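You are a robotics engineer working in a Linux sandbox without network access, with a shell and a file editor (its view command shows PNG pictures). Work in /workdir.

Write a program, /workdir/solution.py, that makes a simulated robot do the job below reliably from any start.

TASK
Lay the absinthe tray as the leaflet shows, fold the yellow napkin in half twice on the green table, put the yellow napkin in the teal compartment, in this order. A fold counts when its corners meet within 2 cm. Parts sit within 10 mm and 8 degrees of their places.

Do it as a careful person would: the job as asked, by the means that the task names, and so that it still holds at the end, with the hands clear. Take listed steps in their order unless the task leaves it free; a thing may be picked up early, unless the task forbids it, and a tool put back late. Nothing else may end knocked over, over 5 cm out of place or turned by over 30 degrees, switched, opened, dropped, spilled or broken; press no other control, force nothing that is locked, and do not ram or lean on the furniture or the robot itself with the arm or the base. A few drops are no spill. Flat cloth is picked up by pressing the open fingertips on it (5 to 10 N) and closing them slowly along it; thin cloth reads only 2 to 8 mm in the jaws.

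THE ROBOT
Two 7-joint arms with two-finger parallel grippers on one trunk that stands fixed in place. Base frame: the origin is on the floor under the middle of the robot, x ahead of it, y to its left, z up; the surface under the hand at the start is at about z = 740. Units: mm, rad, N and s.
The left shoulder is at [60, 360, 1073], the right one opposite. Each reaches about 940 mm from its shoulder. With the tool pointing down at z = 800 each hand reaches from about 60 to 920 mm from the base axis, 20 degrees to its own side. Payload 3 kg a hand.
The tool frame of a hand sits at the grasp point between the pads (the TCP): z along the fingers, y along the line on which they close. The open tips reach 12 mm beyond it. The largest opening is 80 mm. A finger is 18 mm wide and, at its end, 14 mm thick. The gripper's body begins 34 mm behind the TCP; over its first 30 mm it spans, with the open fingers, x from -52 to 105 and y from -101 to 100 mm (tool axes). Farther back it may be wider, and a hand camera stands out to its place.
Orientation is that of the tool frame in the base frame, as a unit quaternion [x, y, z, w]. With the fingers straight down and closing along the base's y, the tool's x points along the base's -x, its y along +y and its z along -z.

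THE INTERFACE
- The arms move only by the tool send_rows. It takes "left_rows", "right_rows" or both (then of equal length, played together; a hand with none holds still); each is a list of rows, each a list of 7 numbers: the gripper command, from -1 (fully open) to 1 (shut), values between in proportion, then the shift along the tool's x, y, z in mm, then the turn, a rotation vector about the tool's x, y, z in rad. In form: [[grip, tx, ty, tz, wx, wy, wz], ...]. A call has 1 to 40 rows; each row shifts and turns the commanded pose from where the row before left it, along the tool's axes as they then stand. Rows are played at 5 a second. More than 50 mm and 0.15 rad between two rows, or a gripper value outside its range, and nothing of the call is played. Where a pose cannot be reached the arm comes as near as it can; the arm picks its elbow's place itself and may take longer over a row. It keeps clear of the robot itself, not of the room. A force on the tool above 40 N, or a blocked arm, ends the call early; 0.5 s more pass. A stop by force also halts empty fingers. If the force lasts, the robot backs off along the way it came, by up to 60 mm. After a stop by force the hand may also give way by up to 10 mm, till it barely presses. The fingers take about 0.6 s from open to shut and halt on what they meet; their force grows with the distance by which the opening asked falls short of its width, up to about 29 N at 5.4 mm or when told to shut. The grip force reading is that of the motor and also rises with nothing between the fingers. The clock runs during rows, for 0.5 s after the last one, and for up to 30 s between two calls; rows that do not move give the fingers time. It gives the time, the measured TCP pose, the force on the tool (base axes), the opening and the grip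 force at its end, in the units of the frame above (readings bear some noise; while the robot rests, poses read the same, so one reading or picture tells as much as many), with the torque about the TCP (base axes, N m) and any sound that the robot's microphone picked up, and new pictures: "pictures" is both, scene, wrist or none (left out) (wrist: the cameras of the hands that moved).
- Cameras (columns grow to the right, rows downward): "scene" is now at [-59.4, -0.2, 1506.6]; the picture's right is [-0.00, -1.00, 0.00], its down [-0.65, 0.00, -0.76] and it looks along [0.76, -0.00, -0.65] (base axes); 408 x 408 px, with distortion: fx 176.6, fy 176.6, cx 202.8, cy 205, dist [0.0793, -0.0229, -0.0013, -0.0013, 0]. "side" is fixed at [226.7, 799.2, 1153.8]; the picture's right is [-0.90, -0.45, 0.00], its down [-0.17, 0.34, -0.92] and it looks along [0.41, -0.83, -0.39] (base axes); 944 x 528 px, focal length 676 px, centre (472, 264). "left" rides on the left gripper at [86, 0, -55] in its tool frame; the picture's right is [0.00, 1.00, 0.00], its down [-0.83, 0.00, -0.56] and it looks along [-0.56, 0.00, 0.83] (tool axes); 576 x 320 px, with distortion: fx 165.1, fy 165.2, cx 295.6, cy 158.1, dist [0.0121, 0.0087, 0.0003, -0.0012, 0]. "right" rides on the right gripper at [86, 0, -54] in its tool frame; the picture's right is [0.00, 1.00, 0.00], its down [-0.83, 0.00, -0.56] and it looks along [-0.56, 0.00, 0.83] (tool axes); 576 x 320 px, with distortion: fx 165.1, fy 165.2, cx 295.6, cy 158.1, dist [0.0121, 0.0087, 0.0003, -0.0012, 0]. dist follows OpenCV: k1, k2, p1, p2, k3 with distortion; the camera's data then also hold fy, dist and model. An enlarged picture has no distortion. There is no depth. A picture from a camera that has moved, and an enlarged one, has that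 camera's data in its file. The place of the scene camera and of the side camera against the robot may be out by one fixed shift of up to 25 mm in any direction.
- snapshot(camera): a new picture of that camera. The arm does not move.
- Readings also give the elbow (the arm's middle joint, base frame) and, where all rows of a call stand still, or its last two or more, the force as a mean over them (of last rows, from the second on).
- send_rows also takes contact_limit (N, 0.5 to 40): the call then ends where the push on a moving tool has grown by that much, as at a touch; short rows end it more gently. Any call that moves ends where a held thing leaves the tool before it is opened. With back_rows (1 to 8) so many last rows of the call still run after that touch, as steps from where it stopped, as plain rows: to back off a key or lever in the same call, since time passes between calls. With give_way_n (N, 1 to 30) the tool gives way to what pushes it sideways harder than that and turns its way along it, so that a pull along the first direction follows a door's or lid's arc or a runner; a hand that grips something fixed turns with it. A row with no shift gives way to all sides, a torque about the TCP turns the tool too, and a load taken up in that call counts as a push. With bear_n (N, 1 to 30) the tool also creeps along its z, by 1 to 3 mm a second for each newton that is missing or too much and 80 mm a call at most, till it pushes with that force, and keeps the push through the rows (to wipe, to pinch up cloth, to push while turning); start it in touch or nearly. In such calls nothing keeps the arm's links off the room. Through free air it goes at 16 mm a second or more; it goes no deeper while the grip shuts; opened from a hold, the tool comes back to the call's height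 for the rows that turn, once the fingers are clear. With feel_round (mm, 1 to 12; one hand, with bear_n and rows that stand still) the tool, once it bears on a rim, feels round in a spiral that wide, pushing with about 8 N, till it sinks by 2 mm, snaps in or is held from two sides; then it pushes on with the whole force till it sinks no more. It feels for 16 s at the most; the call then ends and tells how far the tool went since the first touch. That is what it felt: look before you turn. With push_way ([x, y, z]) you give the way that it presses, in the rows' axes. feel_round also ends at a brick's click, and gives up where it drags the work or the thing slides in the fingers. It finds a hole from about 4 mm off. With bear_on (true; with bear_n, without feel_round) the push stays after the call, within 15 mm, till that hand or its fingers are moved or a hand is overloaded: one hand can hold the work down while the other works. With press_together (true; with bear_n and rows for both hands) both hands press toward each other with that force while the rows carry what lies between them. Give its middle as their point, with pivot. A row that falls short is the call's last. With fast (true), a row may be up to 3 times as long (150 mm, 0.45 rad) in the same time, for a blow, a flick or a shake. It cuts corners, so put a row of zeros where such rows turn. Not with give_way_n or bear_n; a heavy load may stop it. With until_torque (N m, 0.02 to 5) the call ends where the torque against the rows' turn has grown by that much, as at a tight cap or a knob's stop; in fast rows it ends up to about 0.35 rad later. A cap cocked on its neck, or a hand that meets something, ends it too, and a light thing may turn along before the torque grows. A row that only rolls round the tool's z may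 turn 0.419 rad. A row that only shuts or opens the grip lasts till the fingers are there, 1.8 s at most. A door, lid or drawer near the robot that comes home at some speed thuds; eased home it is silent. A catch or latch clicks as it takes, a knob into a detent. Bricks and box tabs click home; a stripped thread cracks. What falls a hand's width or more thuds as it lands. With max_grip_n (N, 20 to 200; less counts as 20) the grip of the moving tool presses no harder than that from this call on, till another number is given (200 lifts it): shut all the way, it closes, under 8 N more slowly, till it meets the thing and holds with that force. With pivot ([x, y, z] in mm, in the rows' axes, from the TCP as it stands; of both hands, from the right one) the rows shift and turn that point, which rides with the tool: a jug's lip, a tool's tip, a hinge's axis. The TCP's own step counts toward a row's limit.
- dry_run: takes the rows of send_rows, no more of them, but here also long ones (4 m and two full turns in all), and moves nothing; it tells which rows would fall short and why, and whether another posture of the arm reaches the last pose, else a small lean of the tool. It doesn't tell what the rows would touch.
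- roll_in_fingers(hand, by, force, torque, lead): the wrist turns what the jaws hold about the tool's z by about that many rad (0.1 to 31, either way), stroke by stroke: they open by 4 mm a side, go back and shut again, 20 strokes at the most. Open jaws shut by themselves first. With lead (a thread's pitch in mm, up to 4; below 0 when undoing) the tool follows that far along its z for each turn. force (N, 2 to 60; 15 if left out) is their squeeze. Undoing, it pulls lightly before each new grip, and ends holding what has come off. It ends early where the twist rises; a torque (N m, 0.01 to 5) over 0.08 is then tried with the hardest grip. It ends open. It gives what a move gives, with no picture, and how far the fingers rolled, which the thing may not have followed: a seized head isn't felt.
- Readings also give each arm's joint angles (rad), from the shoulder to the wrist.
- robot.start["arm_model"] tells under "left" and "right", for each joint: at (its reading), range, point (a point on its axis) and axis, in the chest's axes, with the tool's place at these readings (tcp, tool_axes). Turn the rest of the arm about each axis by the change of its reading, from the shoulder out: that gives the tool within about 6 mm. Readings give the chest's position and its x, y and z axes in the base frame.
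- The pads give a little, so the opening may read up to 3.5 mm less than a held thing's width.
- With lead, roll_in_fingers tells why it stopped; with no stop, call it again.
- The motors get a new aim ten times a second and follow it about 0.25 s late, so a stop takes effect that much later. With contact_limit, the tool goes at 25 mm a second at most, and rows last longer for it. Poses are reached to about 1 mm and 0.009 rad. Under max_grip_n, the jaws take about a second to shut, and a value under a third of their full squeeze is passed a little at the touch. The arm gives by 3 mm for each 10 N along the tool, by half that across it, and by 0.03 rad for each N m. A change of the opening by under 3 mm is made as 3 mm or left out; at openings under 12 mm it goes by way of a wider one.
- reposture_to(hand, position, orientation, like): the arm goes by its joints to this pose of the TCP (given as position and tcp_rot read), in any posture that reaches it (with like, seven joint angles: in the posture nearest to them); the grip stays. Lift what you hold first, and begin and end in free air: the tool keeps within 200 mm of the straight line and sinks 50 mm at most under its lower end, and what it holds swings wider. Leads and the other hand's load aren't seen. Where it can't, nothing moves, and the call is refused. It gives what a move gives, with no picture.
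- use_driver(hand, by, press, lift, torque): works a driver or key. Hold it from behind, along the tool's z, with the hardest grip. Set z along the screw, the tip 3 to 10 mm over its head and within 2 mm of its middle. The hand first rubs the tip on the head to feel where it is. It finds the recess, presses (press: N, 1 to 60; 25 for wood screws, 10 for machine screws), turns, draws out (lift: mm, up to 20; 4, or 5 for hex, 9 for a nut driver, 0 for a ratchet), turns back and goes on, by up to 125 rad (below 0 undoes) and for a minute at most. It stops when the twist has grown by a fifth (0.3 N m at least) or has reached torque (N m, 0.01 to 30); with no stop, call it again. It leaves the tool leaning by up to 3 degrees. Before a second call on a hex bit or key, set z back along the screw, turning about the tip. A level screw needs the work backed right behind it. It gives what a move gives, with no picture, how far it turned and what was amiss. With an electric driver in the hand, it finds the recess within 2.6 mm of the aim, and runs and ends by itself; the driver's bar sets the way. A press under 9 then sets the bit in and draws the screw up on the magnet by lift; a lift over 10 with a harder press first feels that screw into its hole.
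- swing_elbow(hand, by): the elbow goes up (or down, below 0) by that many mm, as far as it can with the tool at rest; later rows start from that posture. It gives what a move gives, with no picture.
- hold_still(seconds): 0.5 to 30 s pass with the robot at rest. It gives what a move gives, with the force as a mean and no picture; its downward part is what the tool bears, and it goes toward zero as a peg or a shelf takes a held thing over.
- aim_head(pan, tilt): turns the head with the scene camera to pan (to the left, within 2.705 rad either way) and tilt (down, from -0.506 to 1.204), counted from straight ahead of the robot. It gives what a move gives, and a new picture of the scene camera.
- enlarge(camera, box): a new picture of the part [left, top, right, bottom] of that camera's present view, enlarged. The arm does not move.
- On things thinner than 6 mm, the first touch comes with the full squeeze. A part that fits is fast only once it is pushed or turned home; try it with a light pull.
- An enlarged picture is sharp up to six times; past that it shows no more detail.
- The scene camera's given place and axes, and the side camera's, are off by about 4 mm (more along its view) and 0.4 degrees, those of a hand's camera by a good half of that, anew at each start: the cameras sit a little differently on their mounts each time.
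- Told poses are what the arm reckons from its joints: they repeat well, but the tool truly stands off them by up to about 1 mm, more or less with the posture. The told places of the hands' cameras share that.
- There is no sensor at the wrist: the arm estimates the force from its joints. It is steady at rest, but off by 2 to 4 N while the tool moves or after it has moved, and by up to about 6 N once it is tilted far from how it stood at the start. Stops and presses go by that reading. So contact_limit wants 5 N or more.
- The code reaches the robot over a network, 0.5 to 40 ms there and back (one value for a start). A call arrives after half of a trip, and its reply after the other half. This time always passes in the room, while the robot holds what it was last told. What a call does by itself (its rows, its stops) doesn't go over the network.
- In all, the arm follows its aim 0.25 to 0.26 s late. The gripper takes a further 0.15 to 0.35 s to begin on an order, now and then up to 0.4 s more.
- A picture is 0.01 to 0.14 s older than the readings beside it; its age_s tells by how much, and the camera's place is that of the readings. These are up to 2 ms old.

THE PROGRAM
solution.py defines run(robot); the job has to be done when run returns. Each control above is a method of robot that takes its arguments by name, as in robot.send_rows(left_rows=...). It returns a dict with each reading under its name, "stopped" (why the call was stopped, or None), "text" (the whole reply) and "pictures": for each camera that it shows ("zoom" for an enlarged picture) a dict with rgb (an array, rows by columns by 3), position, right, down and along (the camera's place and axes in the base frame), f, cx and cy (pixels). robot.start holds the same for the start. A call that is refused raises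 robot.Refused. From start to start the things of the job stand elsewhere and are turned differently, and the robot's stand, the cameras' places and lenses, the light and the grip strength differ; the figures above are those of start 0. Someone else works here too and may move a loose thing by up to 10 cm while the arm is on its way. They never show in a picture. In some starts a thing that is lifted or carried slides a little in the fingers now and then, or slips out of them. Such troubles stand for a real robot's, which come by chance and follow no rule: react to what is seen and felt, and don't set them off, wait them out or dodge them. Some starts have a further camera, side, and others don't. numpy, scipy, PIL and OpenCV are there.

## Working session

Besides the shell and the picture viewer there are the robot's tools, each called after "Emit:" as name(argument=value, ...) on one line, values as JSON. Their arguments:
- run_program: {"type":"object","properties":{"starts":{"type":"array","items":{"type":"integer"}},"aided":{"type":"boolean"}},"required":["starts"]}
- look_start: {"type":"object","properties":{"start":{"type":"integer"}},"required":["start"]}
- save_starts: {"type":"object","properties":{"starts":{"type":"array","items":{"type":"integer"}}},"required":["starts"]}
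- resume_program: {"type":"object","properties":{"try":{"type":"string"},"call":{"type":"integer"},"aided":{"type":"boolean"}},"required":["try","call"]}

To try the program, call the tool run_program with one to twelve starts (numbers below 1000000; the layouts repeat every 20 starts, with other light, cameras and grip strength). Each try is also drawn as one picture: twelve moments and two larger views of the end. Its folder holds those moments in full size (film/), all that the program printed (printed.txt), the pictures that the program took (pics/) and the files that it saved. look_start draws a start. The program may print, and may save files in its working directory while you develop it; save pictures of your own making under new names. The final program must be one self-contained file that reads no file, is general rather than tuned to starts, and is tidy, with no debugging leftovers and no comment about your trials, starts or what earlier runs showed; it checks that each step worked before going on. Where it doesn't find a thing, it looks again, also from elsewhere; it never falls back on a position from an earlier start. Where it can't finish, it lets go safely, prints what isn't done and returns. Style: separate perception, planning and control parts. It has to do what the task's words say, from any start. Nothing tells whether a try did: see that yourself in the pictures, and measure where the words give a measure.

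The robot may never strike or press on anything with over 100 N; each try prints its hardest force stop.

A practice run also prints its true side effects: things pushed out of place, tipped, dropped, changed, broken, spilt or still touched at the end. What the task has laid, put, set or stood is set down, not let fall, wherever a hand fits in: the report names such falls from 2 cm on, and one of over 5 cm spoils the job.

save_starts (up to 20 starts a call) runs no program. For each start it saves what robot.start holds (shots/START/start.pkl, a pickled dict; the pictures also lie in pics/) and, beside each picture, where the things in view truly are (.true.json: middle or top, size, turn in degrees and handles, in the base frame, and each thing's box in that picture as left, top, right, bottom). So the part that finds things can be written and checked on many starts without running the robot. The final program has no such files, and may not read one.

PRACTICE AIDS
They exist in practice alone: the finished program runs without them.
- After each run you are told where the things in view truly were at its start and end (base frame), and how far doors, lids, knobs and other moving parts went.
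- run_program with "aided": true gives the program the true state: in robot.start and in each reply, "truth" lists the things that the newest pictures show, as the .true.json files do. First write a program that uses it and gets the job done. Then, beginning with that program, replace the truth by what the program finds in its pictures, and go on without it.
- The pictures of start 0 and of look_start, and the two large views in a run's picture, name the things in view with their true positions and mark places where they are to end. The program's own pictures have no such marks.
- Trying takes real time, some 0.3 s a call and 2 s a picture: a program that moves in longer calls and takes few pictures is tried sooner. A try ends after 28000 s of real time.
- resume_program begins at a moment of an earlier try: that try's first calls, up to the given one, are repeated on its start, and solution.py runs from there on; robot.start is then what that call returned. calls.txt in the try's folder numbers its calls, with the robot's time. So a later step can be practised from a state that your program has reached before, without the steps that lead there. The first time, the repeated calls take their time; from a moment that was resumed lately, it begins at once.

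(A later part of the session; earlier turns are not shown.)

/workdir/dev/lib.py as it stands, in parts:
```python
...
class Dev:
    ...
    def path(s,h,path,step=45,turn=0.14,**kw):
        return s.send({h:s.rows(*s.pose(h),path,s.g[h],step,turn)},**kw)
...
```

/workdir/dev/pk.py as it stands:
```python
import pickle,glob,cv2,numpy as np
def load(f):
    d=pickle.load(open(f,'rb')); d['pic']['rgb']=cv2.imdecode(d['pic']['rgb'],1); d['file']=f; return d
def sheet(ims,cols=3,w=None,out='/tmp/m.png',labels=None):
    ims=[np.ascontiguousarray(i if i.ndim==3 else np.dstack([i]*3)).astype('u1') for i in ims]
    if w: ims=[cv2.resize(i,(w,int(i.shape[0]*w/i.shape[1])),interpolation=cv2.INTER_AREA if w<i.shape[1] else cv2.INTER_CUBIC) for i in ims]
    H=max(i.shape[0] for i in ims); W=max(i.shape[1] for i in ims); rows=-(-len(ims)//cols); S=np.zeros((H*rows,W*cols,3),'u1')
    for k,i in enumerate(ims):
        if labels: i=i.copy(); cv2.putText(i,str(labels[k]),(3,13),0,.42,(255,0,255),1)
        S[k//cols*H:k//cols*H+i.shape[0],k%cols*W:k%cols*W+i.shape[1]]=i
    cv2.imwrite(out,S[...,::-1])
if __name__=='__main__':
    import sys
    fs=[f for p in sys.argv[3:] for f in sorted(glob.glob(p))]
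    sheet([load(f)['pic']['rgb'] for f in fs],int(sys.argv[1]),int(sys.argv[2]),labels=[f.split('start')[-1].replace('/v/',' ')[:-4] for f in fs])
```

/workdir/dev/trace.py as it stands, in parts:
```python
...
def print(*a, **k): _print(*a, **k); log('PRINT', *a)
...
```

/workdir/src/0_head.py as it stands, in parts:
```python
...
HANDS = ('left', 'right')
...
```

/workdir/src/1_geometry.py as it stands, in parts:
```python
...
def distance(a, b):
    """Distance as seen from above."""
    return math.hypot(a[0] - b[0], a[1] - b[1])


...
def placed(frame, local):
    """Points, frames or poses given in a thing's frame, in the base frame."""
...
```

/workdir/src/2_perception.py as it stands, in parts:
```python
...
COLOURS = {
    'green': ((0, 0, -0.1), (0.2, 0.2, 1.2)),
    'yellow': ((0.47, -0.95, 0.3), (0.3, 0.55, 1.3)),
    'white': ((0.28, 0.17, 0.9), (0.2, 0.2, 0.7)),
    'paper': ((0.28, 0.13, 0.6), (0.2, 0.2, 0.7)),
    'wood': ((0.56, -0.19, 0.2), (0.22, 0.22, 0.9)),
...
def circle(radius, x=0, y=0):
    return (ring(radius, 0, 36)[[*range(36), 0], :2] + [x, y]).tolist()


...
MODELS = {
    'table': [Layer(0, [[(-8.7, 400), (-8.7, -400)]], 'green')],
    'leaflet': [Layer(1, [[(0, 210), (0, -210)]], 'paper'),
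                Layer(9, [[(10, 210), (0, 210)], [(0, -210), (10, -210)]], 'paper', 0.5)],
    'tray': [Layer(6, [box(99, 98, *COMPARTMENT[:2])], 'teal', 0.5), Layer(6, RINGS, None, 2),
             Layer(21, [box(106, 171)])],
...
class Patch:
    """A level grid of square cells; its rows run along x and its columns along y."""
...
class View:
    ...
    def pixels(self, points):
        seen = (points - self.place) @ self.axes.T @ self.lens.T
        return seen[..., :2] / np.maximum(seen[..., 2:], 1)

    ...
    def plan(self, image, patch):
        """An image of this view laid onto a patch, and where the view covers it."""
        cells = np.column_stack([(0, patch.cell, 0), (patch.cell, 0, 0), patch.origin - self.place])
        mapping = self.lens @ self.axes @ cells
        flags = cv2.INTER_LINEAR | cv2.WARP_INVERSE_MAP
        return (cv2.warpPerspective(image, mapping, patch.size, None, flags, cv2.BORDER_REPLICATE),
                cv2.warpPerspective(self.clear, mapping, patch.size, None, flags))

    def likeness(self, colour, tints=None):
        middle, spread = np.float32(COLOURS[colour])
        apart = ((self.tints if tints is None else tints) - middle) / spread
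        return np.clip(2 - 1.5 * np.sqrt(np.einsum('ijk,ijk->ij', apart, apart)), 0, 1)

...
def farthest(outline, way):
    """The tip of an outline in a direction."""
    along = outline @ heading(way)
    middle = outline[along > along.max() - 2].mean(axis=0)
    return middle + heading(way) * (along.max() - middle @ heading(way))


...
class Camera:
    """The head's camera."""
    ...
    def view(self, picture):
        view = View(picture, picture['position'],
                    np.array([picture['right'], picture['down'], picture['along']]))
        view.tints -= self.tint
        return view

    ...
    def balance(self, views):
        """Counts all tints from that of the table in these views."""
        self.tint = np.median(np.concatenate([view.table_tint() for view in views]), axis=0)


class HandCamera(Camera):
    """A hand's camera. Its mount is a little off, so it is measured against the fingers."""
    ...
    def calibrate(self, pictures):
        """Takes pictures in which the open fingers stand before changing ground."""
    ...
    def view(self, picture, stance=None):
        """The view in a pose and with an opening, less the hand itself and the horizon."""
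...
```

View /tmp/m.png

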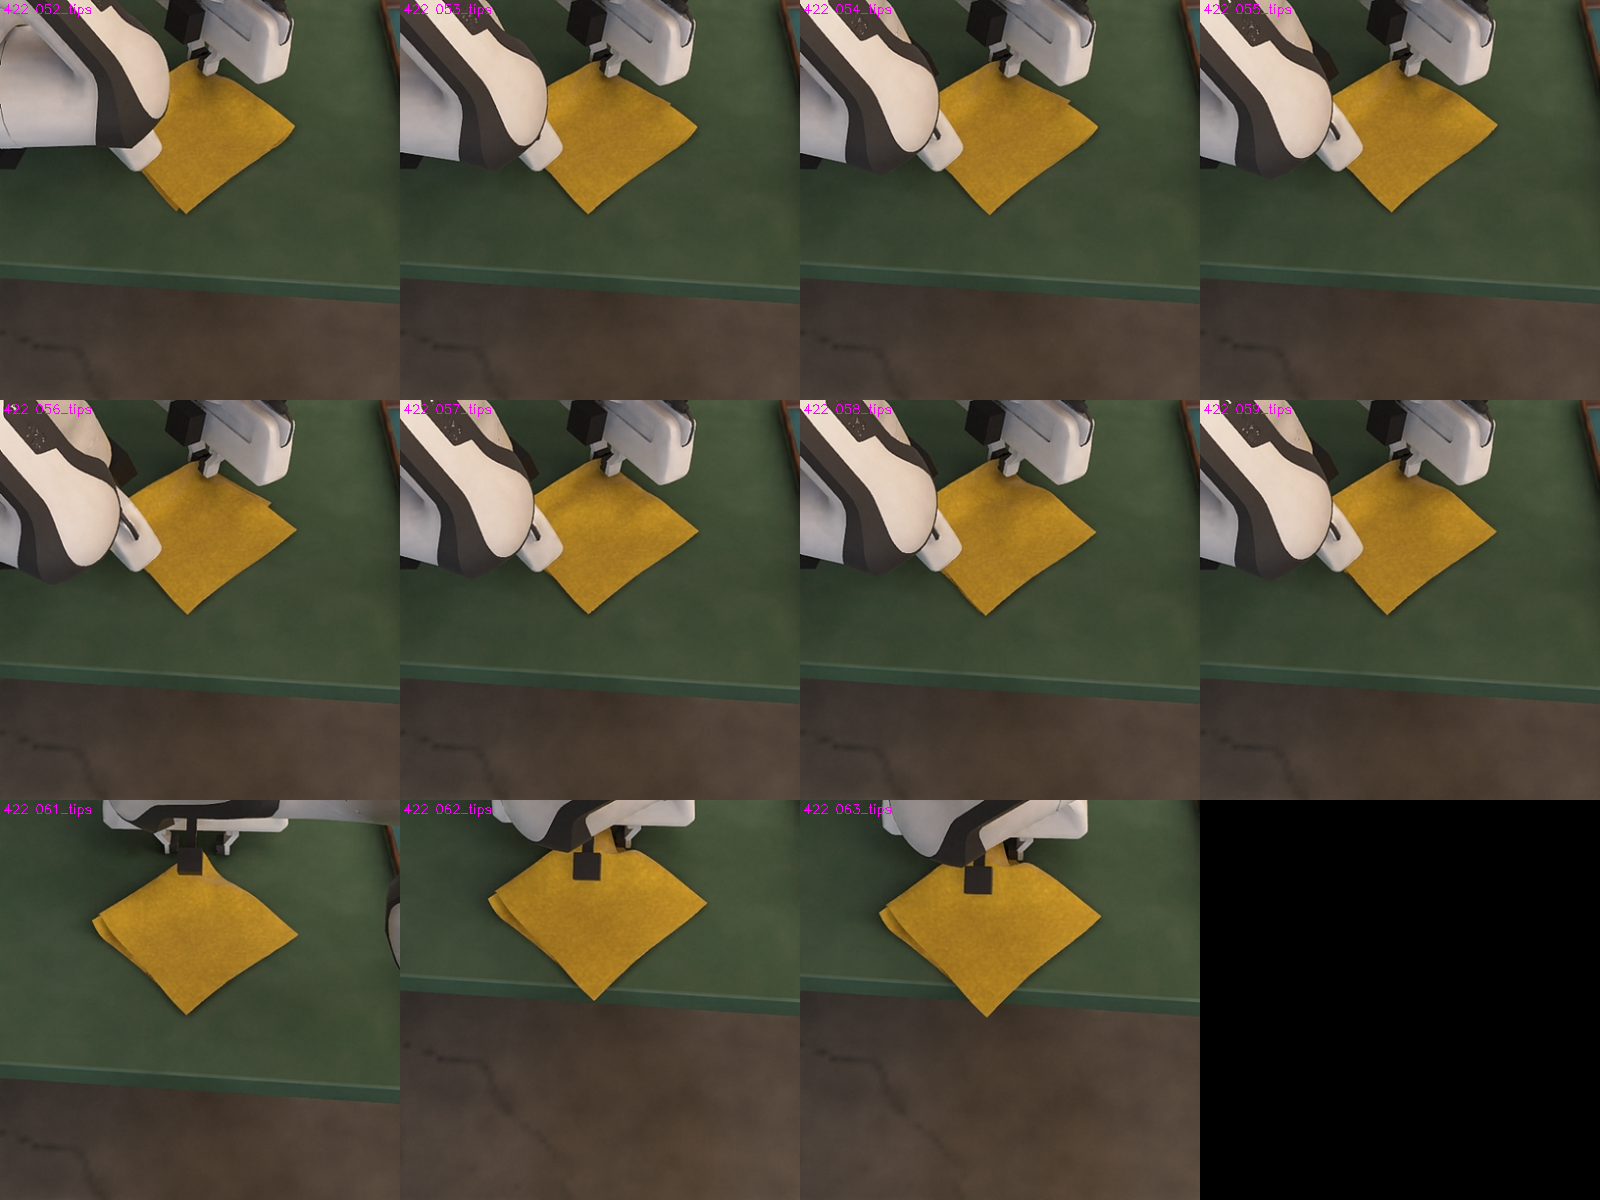

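```bash
cd /workdir; cat dev/pv.py; cat > dev/pv.py <<'EOF'
import sys, glob, pickle, numpy as np, cv2
sys.path.insert(0,'/workdir/dev')
from pk import load, sheet
exec(''.join(open(f).read() for f in sorted(glob.glob('/workdir/src/[0-3]*.py'))))
np.set_printoptions(precision=2,suppress=True,linewidth=180)
class FArms:
    def __init__(s,d): s.d=d
    def pose(s,h): return s.d['pose']
    def opening(s,h): return s.d['opening']
class FRobot:
    def __init__(s,d): s.start={'pictures':{d['hand']:d['pic']}}
_cams={}
def cams(run):
    if run not in _cams:
        ds=[load(f) for f in sorted(glob.glob(run+'/v/*survey*'))[:8]]; out={}
        for h in HANDS:
            mine=[d for d in ds if d['hand']==h]
            c=HandCamera(FRobot(mine[0]),FArms(mine[0]),h); c.calibrate([d['pic'] for d in mine[1:]]); out[h]=c
        _cams[run]=out
    return _cams[run]
def getview(f):
    d=load(f); run=f.split('/v/')[0]
    if d['hand']=='scene':
        c=Camera(FRobot(d),'scene'); f0=load(sorted(glob.glob(run+'/v/*tips*'))[0]); c.balance([c.view(f0['pic'])]); return d,c.view(d['pic'])
    return d,cams(run)[d['hand']].view(d['pic'],(d['pose'],d['opening']))
def draw(d,v,name,frame,col=(255,0,0),im=None):
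    im=d['pic']['rgb'].copy() if im is None else im
    for L in MODELS[name]:
        for line in L.lines: cv2.polylines(im,[np.clip(v.pixels(placed(frame,[(x,y,L.z) for x,y in line]))*8,-1e5,1e5).astype('i4')],False,col,1,cv2.LINE_AA,3)
    return im
EOF
cat > /tmp/t.py <<'EOF'
exec(open('/workdir/dev/pv.py').read())
ims=[]
for s in range(420,425):
  for f in sorted(glob.glob('runs/065_start%d/v/*tips*'%s))[:2]:
    d,v=getview(f); L=v.likeness('yellow'); ims+= [L*255]
    m=(v.tints[...,1]<-0.5)&(v.tints[...,0]>0.2)
    print(f, np.percentile(v.tints[m],[5,50,95],axis=0).T.round(2).tolist())
  for f in sorted(glob.glob('runs/065_start%d/v/*strip*'%s))[:1]+sorted(glob.glob('runs/065_start%d/v/*folded*'%s))[:1]+sorted(glob.glob('runs/065_start%d/v/*end*'%s))[:1]:
    d,v=getview(f); L=v.likeness('yellow'); ims+= [L*255]
    m=(v.tints[...,1]<-0.5)&(v.tints[...,0]>0.2)
    print(f, np.percentile(v.tints[m],[5,50,95],axis=0).T.round(2).tolist())
sheet(ims,5,300)
EOF
python3 /tmp/t.py
```

```text
import sys,os; os.environ['OMP_NUM_THREADS']='1'; sys.path[:0]=['/workdir','/workdir/dev']
import time
from pk import *
for f_ in ('0_head','1_geometry','2_perception'): exec(compile(open(f'/workdir/src/{f_}.py').read(),f_,'exec'))
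np.set_printoptions(precision=2,suppress=True,linewidth=200)
class NS: pass
def camera(D,h):
    E=[d for d in D if d['hand']==h and d['tag']=='survey'][:3]; c=Camera.__new__(Camera); p=E[0]['pic']; R=tool_axes(E[0]['pose'])
    c.told=c.place=(p['position']-E[0]['pose'][:3])@R; c.axes=picture_axes(p)@R; c.hand=h; c.calibrate([d['pic'] for d in E]); return c
def run_of(r,pat='*'):
    S=[load(f) for f in sorted(glob.glob(r+'/v/*survey.pkl'))[:8]]; C={h:camera(S,h) for h in HANDS}
    D=[load(f) for f in sorted(glob.glob(r+'/v/%s.pkl'%pat))]
    for d in D:
        if d['hand'] in C: d['view']=C[d['hand']].view(d['pic'],d['pose'],d['opening'])
    return C,D
RUNS=sorted(glob.glob('/workdir/runs/059*'))
def ortho(v,fr,z,hx,hy,s):
    X,Y=np.meshgrid(np.arange(-hx,hx+s/2,s),np.arange(hy,-hy-s/2,-s)); m=v.pixels(placed(fr,np.dstack([X,Y,X*0+z]))).astype('f4')
    return cv2.remap(v.rgb,m,None,cv2.INTER_CUBIC).astype('f4'),cv2.remap(v.clear,m,None,cv2.INTER_LINEAR)[...,None]
def mean_ortho(L,z,hx,hy,s,step=10):
    A=[ortho(v,fr,z,hx,hy,s) for v,fr in L]; im=np.clip(1.5*sum(a*c for a,c in A)/(sum(c for a,c in A)+1e-6),0,255).astype('u1')
    for x in np.arange(-(hx//step)*step,hx+1,step):
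        for y in np.arange(-(hy//step)*step,hy+1,step): cv2.circle(im,(int(round((x+hx)/s)),int(round((hy-y)/s))),1 if x and y else 2,(255,0,255),-1)
    return im
runs/065_start420/v/036_tips.pkl [[0.43, 0.44, 0.46], [-0.95, -0.83, -0.65], [0.25, 0.47, 0.56]]
runs/065_start420/v/038_tips.pkl [[0.42, 0.44, 0.45], [-0.96, -0.82, -0.67], [0.39, 0.5, 0.6]]
runs/065_start420/v/035_strip.pkl [[0.42, 0.44, 0.45], [-1.02, -0.96, -0.87], [0.46, 0.52, 0.59]]
runs/065_start420/v/037_folded.pkl [[0.42, 0.44, 0.46], [-1.05, -0.94, -0.83], [0.32, 0.39, 0.5]]
runs/065_start420/v/042_end.pkl [[0.43, 0.45, 0.47], [-1.08, -0.97, -0.78], [0.3, 0.43, 0.51]]
runs/065_start421/v/058_tips.pkl [[0.42, 0.44, 0.45], [-0.91, -0.83, -0.68], [0.24, 0.44, 0.54]]
runs/065_start421/v/059_tips.pkl [[0.42, 0.44, 0.45], [-0.91, -0.83, -0.67], [0.26, 0.43, 0.53]]
runs/065_start421/v/057_strip.pkl [[0.43, 0.45, 0.47], [-1.01, -0.93, -0.83], [0.51, 0.57, 0.64]]
runs/065_start421/v/060_folded.pkl [[0.41, 0.42, 0.43], [-0.97, -0.91, -0.83], [0.35, 0.44, 0.54]]
runs/065_start421/v/065_end.pkl [[0.42, 0.44, 0.45], [-1.0, -0.94, -0.77], [0.36, 0.5, 0.56]]
runs/065_start422/v/052_tips.pkl [[0.43, 0.45, 0.47], [-0.93, -0.83, -0.67], [0.21, 0.47, 0.56]]
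runs/065_start422/v/053_tips.pkl [[0.43, 0.45, 0.47], [-0.93, -0.83, -0.68], [0.29, 0.47, 0.59]]
runs/065_start422/v/051_strip.pkl [[0.44, 0.46, 0.47], [-1.02, -0.96, -0.87], [0.43, 0.55, 0.61]]
runs/065_start422/v/060_folded.pkl [[0.43, 0.44, 0.46], [-0.99, -0.93, -0.84], [0.32, 0.4, 0.51]]
runs/065_start422/v/065_end.pkl [[0.44, 0.46, 0.47], [-1.04, -0.97, -0.85], [0.29, 0.45, 0.55]]
runs/065_start423/v/045_tips.pkl [[0.42, 0.44, 0.48], [-1.01, -0.89, -0.57], [0.16, 0.46, 0.57]]
runs/065_start423/v/046_tips.pkl [[0.42, 0.44, 0.48], [-1.01, -0.89, -0.6], [0.18, 0.47, 0.57]]
runs/065_start423/v/043_strip.pkl [[0.42, 0.44, 0.45], [-1.02, -0.95, -0.86], [0.36, 0.42, 0.48]]
runs/065_start423/v/053_folded.pkl [[0.42, 0.44, 0.45], [-0.96, -0.89, -0.7], [0.39, 0.48, 0.53]]
runs/065_start423/v/065_end.pkl [[0.41, 0.45, 0.48], [-1.01, -0.93, -0.61], [0.35, 0.54, 0.63]]
runs/065_start424/v/048_tips.pkl [[0.4, 0.42, 0.45], [-0.89, -0.81, -0.61], [0.2, 0.51, 0.65]]
runs/065_start424/v/049_tips.pkl [[0.4, 0.43, 0.45], [-0.9, -0.81, -0.66], [0.27, 0.51, 0.62]]
runs/065_start424/v/047_strip.pkl [[0.42, 0.45, 0.47], [-1.02, -0.96, -0.85], [0.42, 0.48, 0.55]]
runs/065_start424/v/050_folded.pkl [[0.39, 0.44, 0.46], [-0.98, -0.9, -0.76], [0.36, 0.46, 0.58]]
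runs/065_start424/v/055_end.pkl [[0.42, 0.47, 0.49], [-1.09, -1.0, -0.7], [0.29, 0.43, 0.55]]
```

View /tmp/m.png

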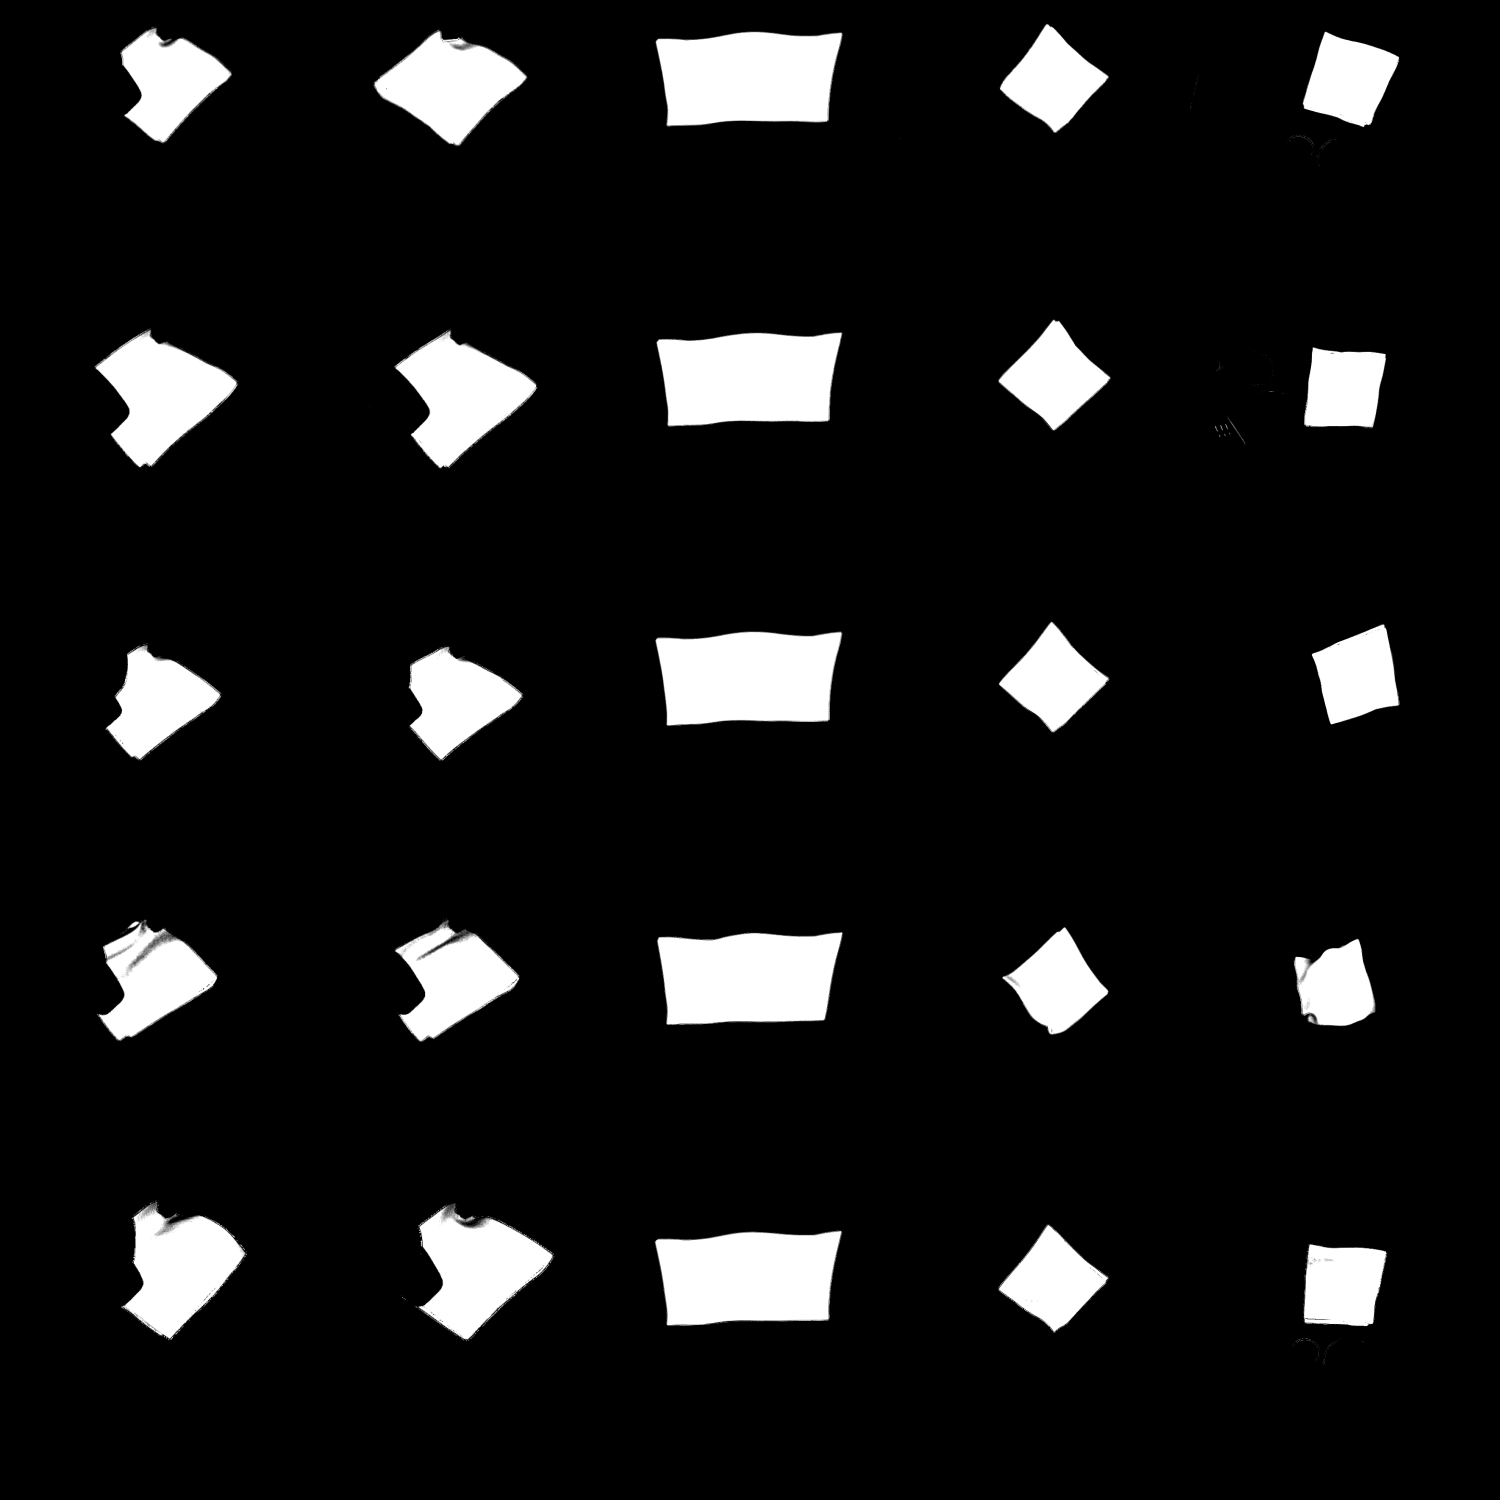

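```bash
cd /workdir; grep -h -E 'tray' runs/065_start42[0-4]/log.txt | cut -c1-120; cat > /tmp/t.py <<'EOF'
exec(open('/workdir/dev/pv.py').read())
ims=[];lab=[]
for s in range(420,426):
  fs=sorted(glob.glob('runs/065_start%d/v/*hover_tray*'%s))[0]
  n=int(fs.split('/')[-1][:3]); f=glob.glob('runs/065_start%d/v/%03d_*'%(s,n+1))[0]
  d,v=getview(f); ims.append(draw(d,v,'tray',d['truth']['tray'])); lab.append(f[9:])
for f in sorted(glob.glob('runs/065_start425/v/*find_glass*'))[4:6]+glob.glob('runs/065_start421/v/*end*'):
  d,v=getview(f); ims.append(draw(d,v,'tray',d['truth']['tray'])); lab.append(f[9:])
sheet(ims,3,576,labels=lab)
EOF
python3 /tmp/t.py
```

```text
  rec tray fit 0.82 err [2.4,0.,0.,0.] cpu 2.67
  stays tray best 0.52 [-0.,-0.8,0.,0.7] open 27.00
  see tray 1 6 fit 0.57 err [-0.1,-1.,0.,0.7] moved 3
  stays tray best 0.40 [-0.3,-1.4,0.,0.4] open 3.10
  rec tray fit 0.88 err [-2.1,1.,0.,-0.2] cpu 2.65
  stays tray best 0.58 [0.8,0.2,0.,-0.5] open 27.00
  see tray 1 6 fit 0.76 err [-1.4,0.9,0.,-0.4] moved 1
  see tray 8 12 fit 0.86 err [-2.1,2.1,0.,-0.3] moved 1
  rec tray fit 0.86 err [-2.1,2.1,0.,-0.3] cpu 0.30
  see tray 8 12 fit 0.85 err [-1.7,1.8,0.,-0.6] moved 1
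  rec tray fit 0.85 err [-1.7,1.8,0.,-0.6] cpu 0.32
  stays tray best 0.54 [-1.1,1.4,0.,-0.5] open 3.40
  rec tray fit 0.83 err [0.3,1.2,0.,0.5] cpu 2.66
  stays tray best 0.67 [1.1,-1.5,0.,0.1] open 27.60
  see tray 1 6 fit 0.71 err [0.7,0.3,0.,0.6] moved 1
  see tray 8 12 fit 0.80 err [0.5,1.1,0.,0.4] moved 1
  rec tray fit 0.80 err [0.5,1.1,0.,0.4] cpu 0.33
  stays tray best 0.40 [0.6,0.7,0.,1.1] open 2.80
  see tray 8 12 fit 0.75 err [1.4,1.2,0.,0.2] moved 1
  rec tray fit 0.75 err [1.4,1.2,0.,0.2] cpu 0.32
  rec tray fit 0.86 err [-0.5,-0.6,0.,0.8] cpu 2.72
  stays tray best 0.66 [2.5,-0.7,0.,0.3] open 27.10
  see tray 1 6 fit 0.78 err [1.4,0.1,0.,0.5] moved 2
  see tray 8 12 fit 0.82 err [2.2,-1.2,0.,0.2] moved 2
  rec tray fit 0.82 err [2.2,-1.2,0.,0.2] cpu 0.34
  stays tray best 0.35 [1.5,-3.7,0.,0.2] open 2.70
  rec tray fit 0.85 err [-3.4,2.1,0.,0.3] cpu 2.70
  see tray 8 12 fit 0.85 err [-3.8,2.1,0.,0.2] moved 0
  rec tray fit 0.85 err [-3.8,2.1,0.,0.2] cpu 0.33
  stays tray best 0.56 [-2.7,0.2,0.,1.2] open 26.90
  see tray 1 6 fit 0.62 err [-2.5,0.4,0.,1.4] moved 2
  stays tray best 0.43 [-2.8,-0.5,0.,1.1] open 2.70
```

View /tmp/m.png

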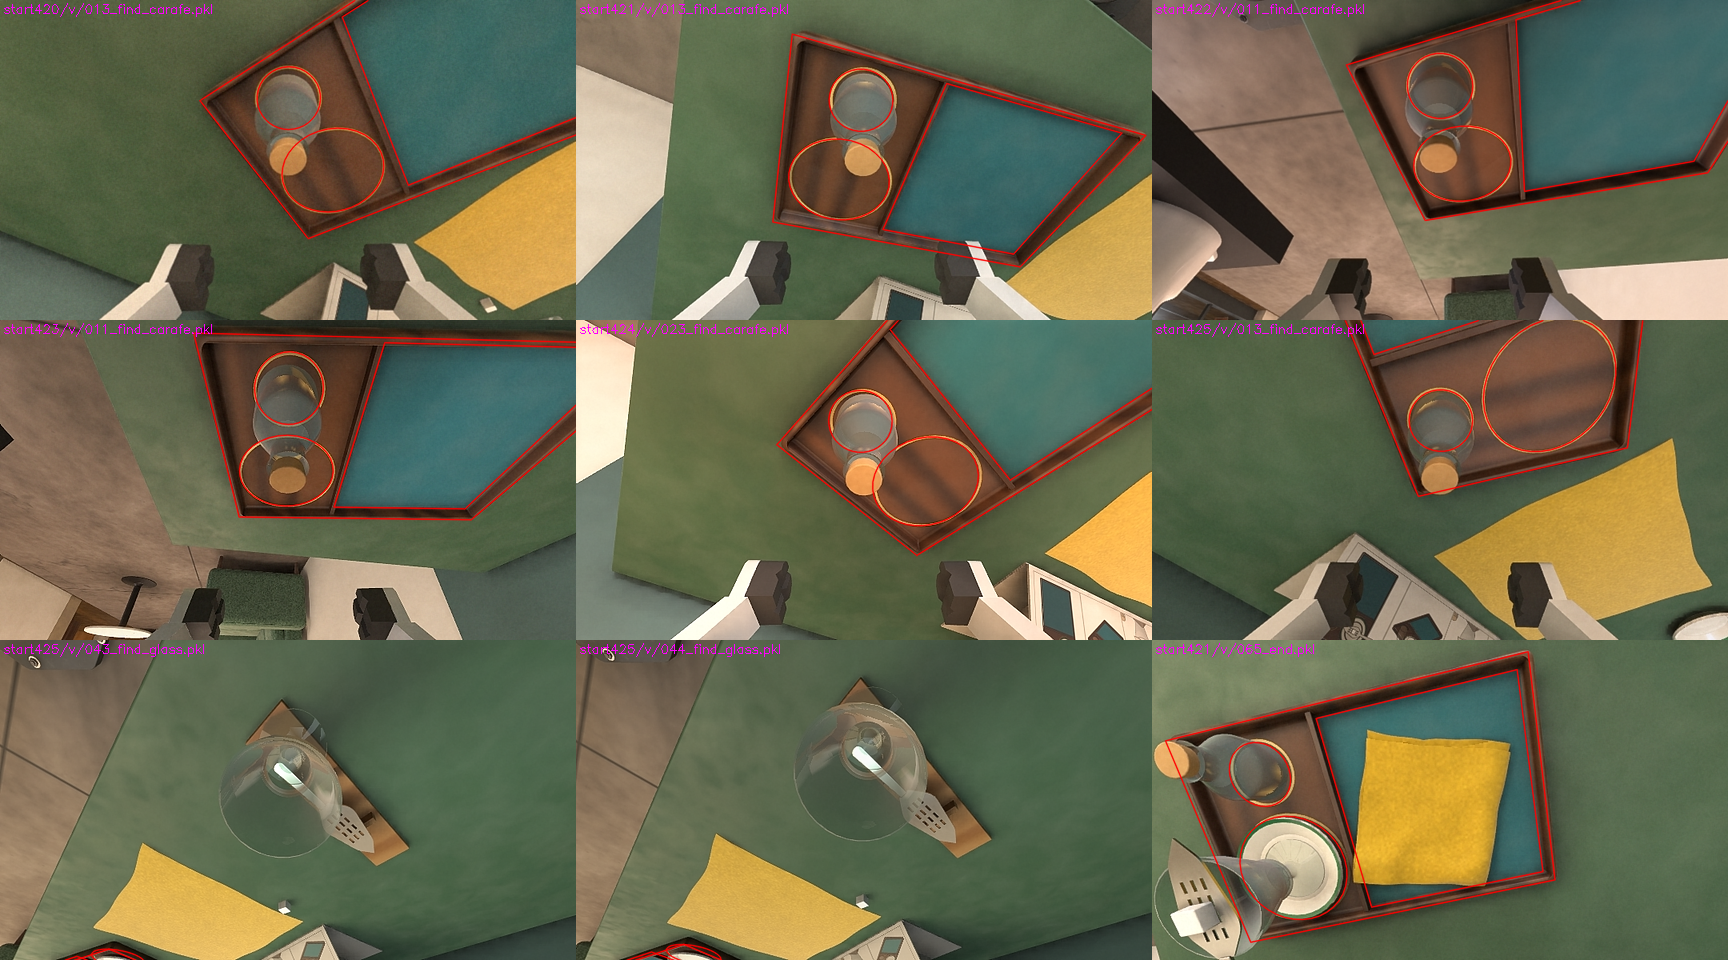

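```bash
cd /workdir; cat > /tmp/t.py <<'EOF'
exec(open('/workdir/dev/pv.py').read())
COLOURS['yellow']=((0.45, -0.88, 0.35), (0.3, 0.55, 1.3))
def outline(v,centre,reach,sig,cell=.5):
    patch = Patch(centre, reach, cell)
    y,c=v.plan(v.likeness('yellow',cv2.GaussianBlur(v.tints,(0,0),sig)), patch)
    mask = (cv2.GaussianBlur((y-.5)*c, (0, 0), 1.5) > 0.01).astype('u1')
    contours = cv2.findContours(mask, cv2.RETR_EXTERNAL, cv2.CHAIN_APPROX_NONE)[0]
    columns, rows = max(contours, key=cv2.contourArea)[:, 0].T
    return patch.points(rows, columns), patch
def tips2(outline,k=9,thr=.6):
    points = outline[:, 0] + 1j * outline[:, 1]
    turn = np.angle((np.roll(points, -k) - points) * (points - np.roll(points, k)).conj())
    return outline[(turn > thr) & (turn == ndimage.maximum_filter1d(turn, 9, mode='wrap'))]
ims=[];lab=[]
for s in range(420,425):
  fs=sorted(glob.glob('runs/065_start%d/v/*_tips*'%s)); nf=int(sorted(glob.glob('runs/065_start%d/v/*folded*'%s))[0].split('/')[-1][:3])
  for f in fs:
    if int(f.split('/')[-1][:3])>nf+1: continue
    d,v=getview(f); C=d['truth']['napkin']; p=C.mean(0); S=max(np.linalg.norm(a-b) for a in C for b in C)
    o,patch=outline(v,p,110,.8); near=farthest(o,math.pi); T=np.array([near,*[t for t in tips2(o) if distance(t,near)<40]])
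    seen=np.linalg.norm(T-T[:,None],axis=-1).max()
    P=Patch(near+[15,0,0],40,.33); im=v.plan(d['pic']['rgb'],P)[0]; im=np.clip(im*1.3,0,255).astype('u1')
    for q in o: 
        r,c=((q-P.origin)/P.cell)[:2].round().astype(int)
        if 0<=r<im.shape[0] and 0<=c<im.shape[1]: im[r,c]=(255,255,255)
    for q in T: cv2.circle(im,tuple(((q-P.origin)/P.cell)[1::-1].round().astype(int).tolist()),3,(255,0,0),1)
    ims.append(im[::-1,::-1]); lab.append('%d S%.0f seen %.0f'%(s,S,seen))
sheet(ims,7,220,labels=lab)
EOF
python3 /tmp/t.py
```

```text
(no output)
```

View /tmp/m.png

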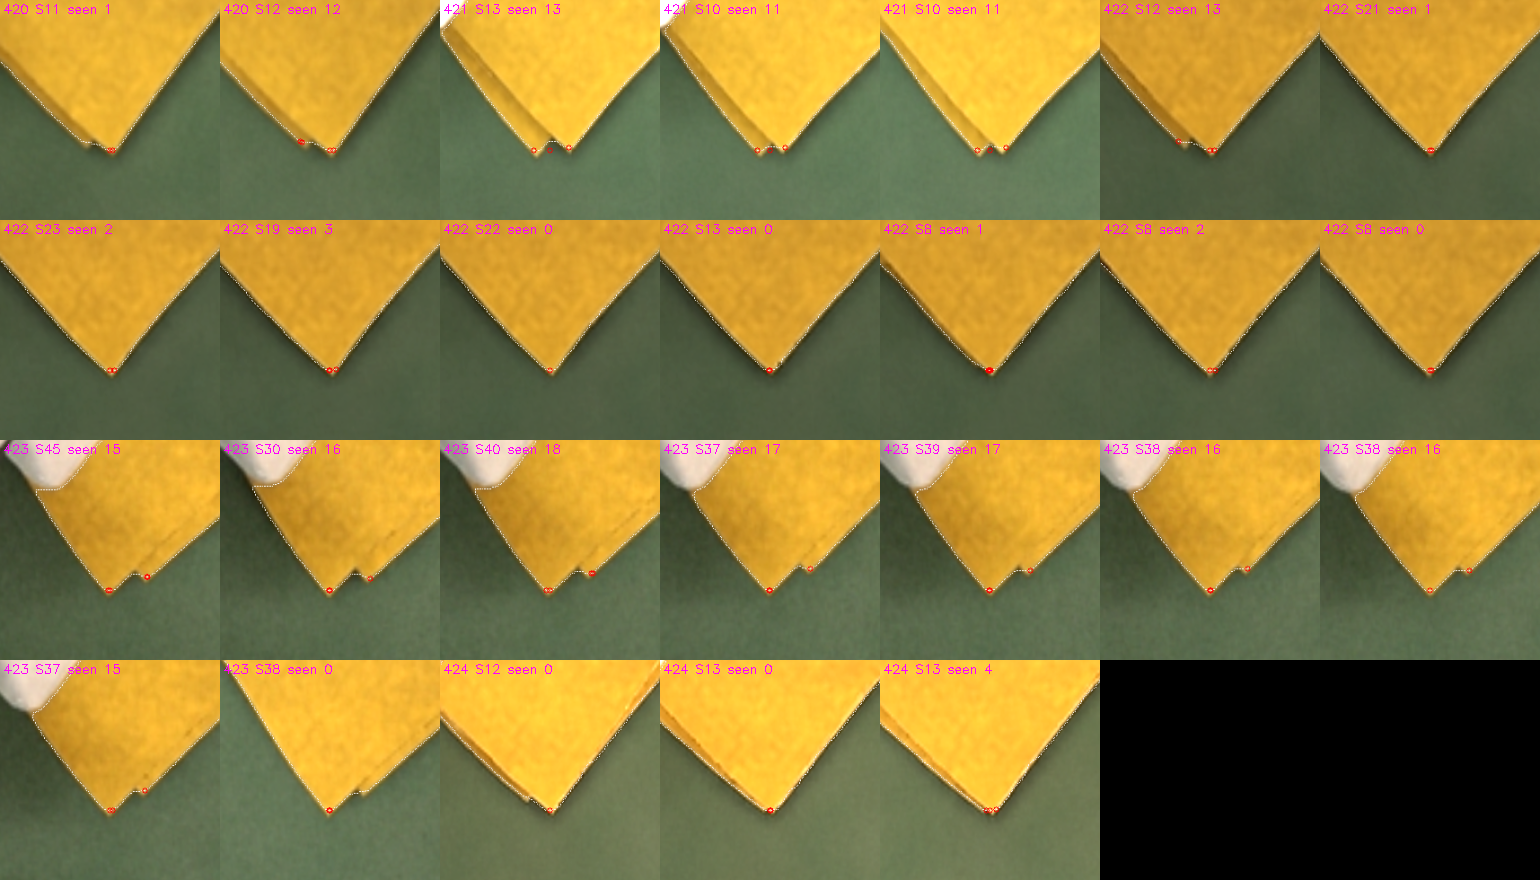

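```bash
cd /workdir; sed -i 's/o,patch=outline(v,p,110,.8); near=farthest(o,math.pi); T=np.array(\[near,\*\[t for t in tips2(o) if distance(t,near)<40\]\])/o,patch=outline(v,p+[60,-40,0],140,.8); near=farthest(o,-math.pi\/2); T=np.array([near,*[t for t in tips2(o,9,.5) if distance(t,near)<45]])/; s/P=Patch(near+\[15,0,0\],40,.33)/P=Patch(near+[0,20,0],45,.4)/; s/lab.append(.*$/L=seen_from([*p,45*DEG],C); lab.append("%d S%.0f dy%.0f seen %.0f"%(s,S,L[0,1]-L[1,1],seen))/' /tmp/t.py; python3 /tmp/t.py
```

```text
(no output)
```

View /tmp/m.png

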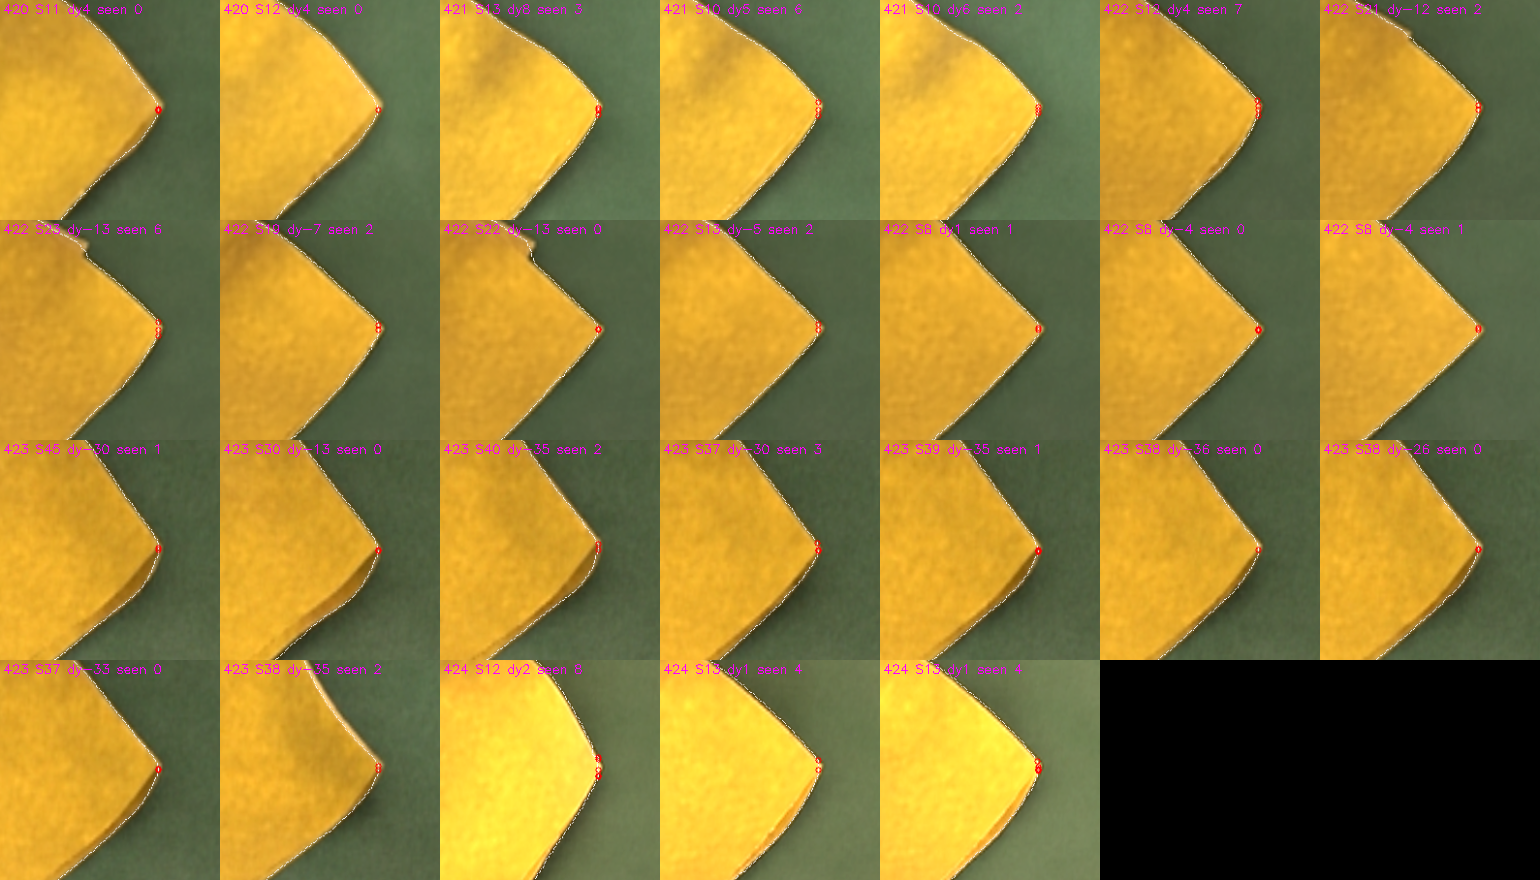

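```bash
cd /workdir; ls runs/065_start423; grep -n "" runs/065_start423/calls.txt | sed -n '150,200p' | cut -c1-200; grep -h 'saucer' runs/059*/log.txt | grep -i -E 'laid|off|put' | cut -c1-150 | head -20
```

```text
calls.txt
film
film.png
log.txt
pics
printed.txt
solution.py
v
150:150 293.8 s send_rows
151:151 299.3 s send_rows
152:152 300.6 s reposture_to
153:153 300.6 s enlarge
154:154 305.4 s send_rows
155:155 309.9 s send_rows
156:156 310.0 s enlarge
157:157 310.0 s enlarge
158:158 312.1 s send_rows
159:159 313.8 s send_rows
160:160 320.7 s send_rows
161:161 321.8 s send_rows
162:162 322.9 s send_rows
163:163 325.4 s send_rows
164:164 329.3 s send_rows
165:165 332.0 s send_rows
166:166 334.0 s send_rows
167:167 335.7 s send_rows
168:168 336.9 s send_rows
169:169 341.3 s send_rows
170:170 342.5 s reposture_to
171:171 347.4 s send_rows
172:172 347.4 s enlarge
173:173 351.1 s send_rows
174:174 356.9 s send_rows
175:175 358.2 s send_rows
176:176 359.8 s send_rows
177:177 360.9 s send_rows
178:178 362.3 s send_rows
179:179 363.4 s send_rows
180:180 374.5 s send_rows
181:181 376.0 s send_rows
182:182 377.4 s send_rows
183:183 378.7 s send_rows
184:184 379.8 s send_rows
185:185 384.3 s send_rows
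186:186 385.0 s send_rows
187:187 386.2 s send_rows
188:188 387.4 s send_rows
189:189 388.7 s send_rows
190:190 389.7 s send_rows
191:191 390.8 s send_rows
192:192 396.0 s send_rows
193:193 397.3 s reposture_to
194:194 400.4 s send_rows
195:195 400.4 s enlarge
196:196 404.1 s send_rows
197:197 409.9 s send_rows
198:198 411.2 s send_rows
199:199 412.2 s send_rows
200:200 413.4 s send_rows
LAID saucer [1.5,0.,0.] t 204.0
LAID saucer [4.7,0.,0.] t 78.6
LAID saucer [3.6,0.,0.] t 104.0
LAID saucer [3.1,0.,0.] t 100.0
LAID saucer [3.5,0.,0.] t 81.5
LAID saucer [2.8,0.,0.] t 77.1
LAID saucer [3.5,0.,0.] t 75.6
LAID saucer [1.7,0.,0.] t 108.4
LAID saucer [2.8,0.,0.] t 127.7
LAID saucer [0.6,0.,0.] t 76.1
LAID saucer [0.6,0.,0.] t 168.9
```

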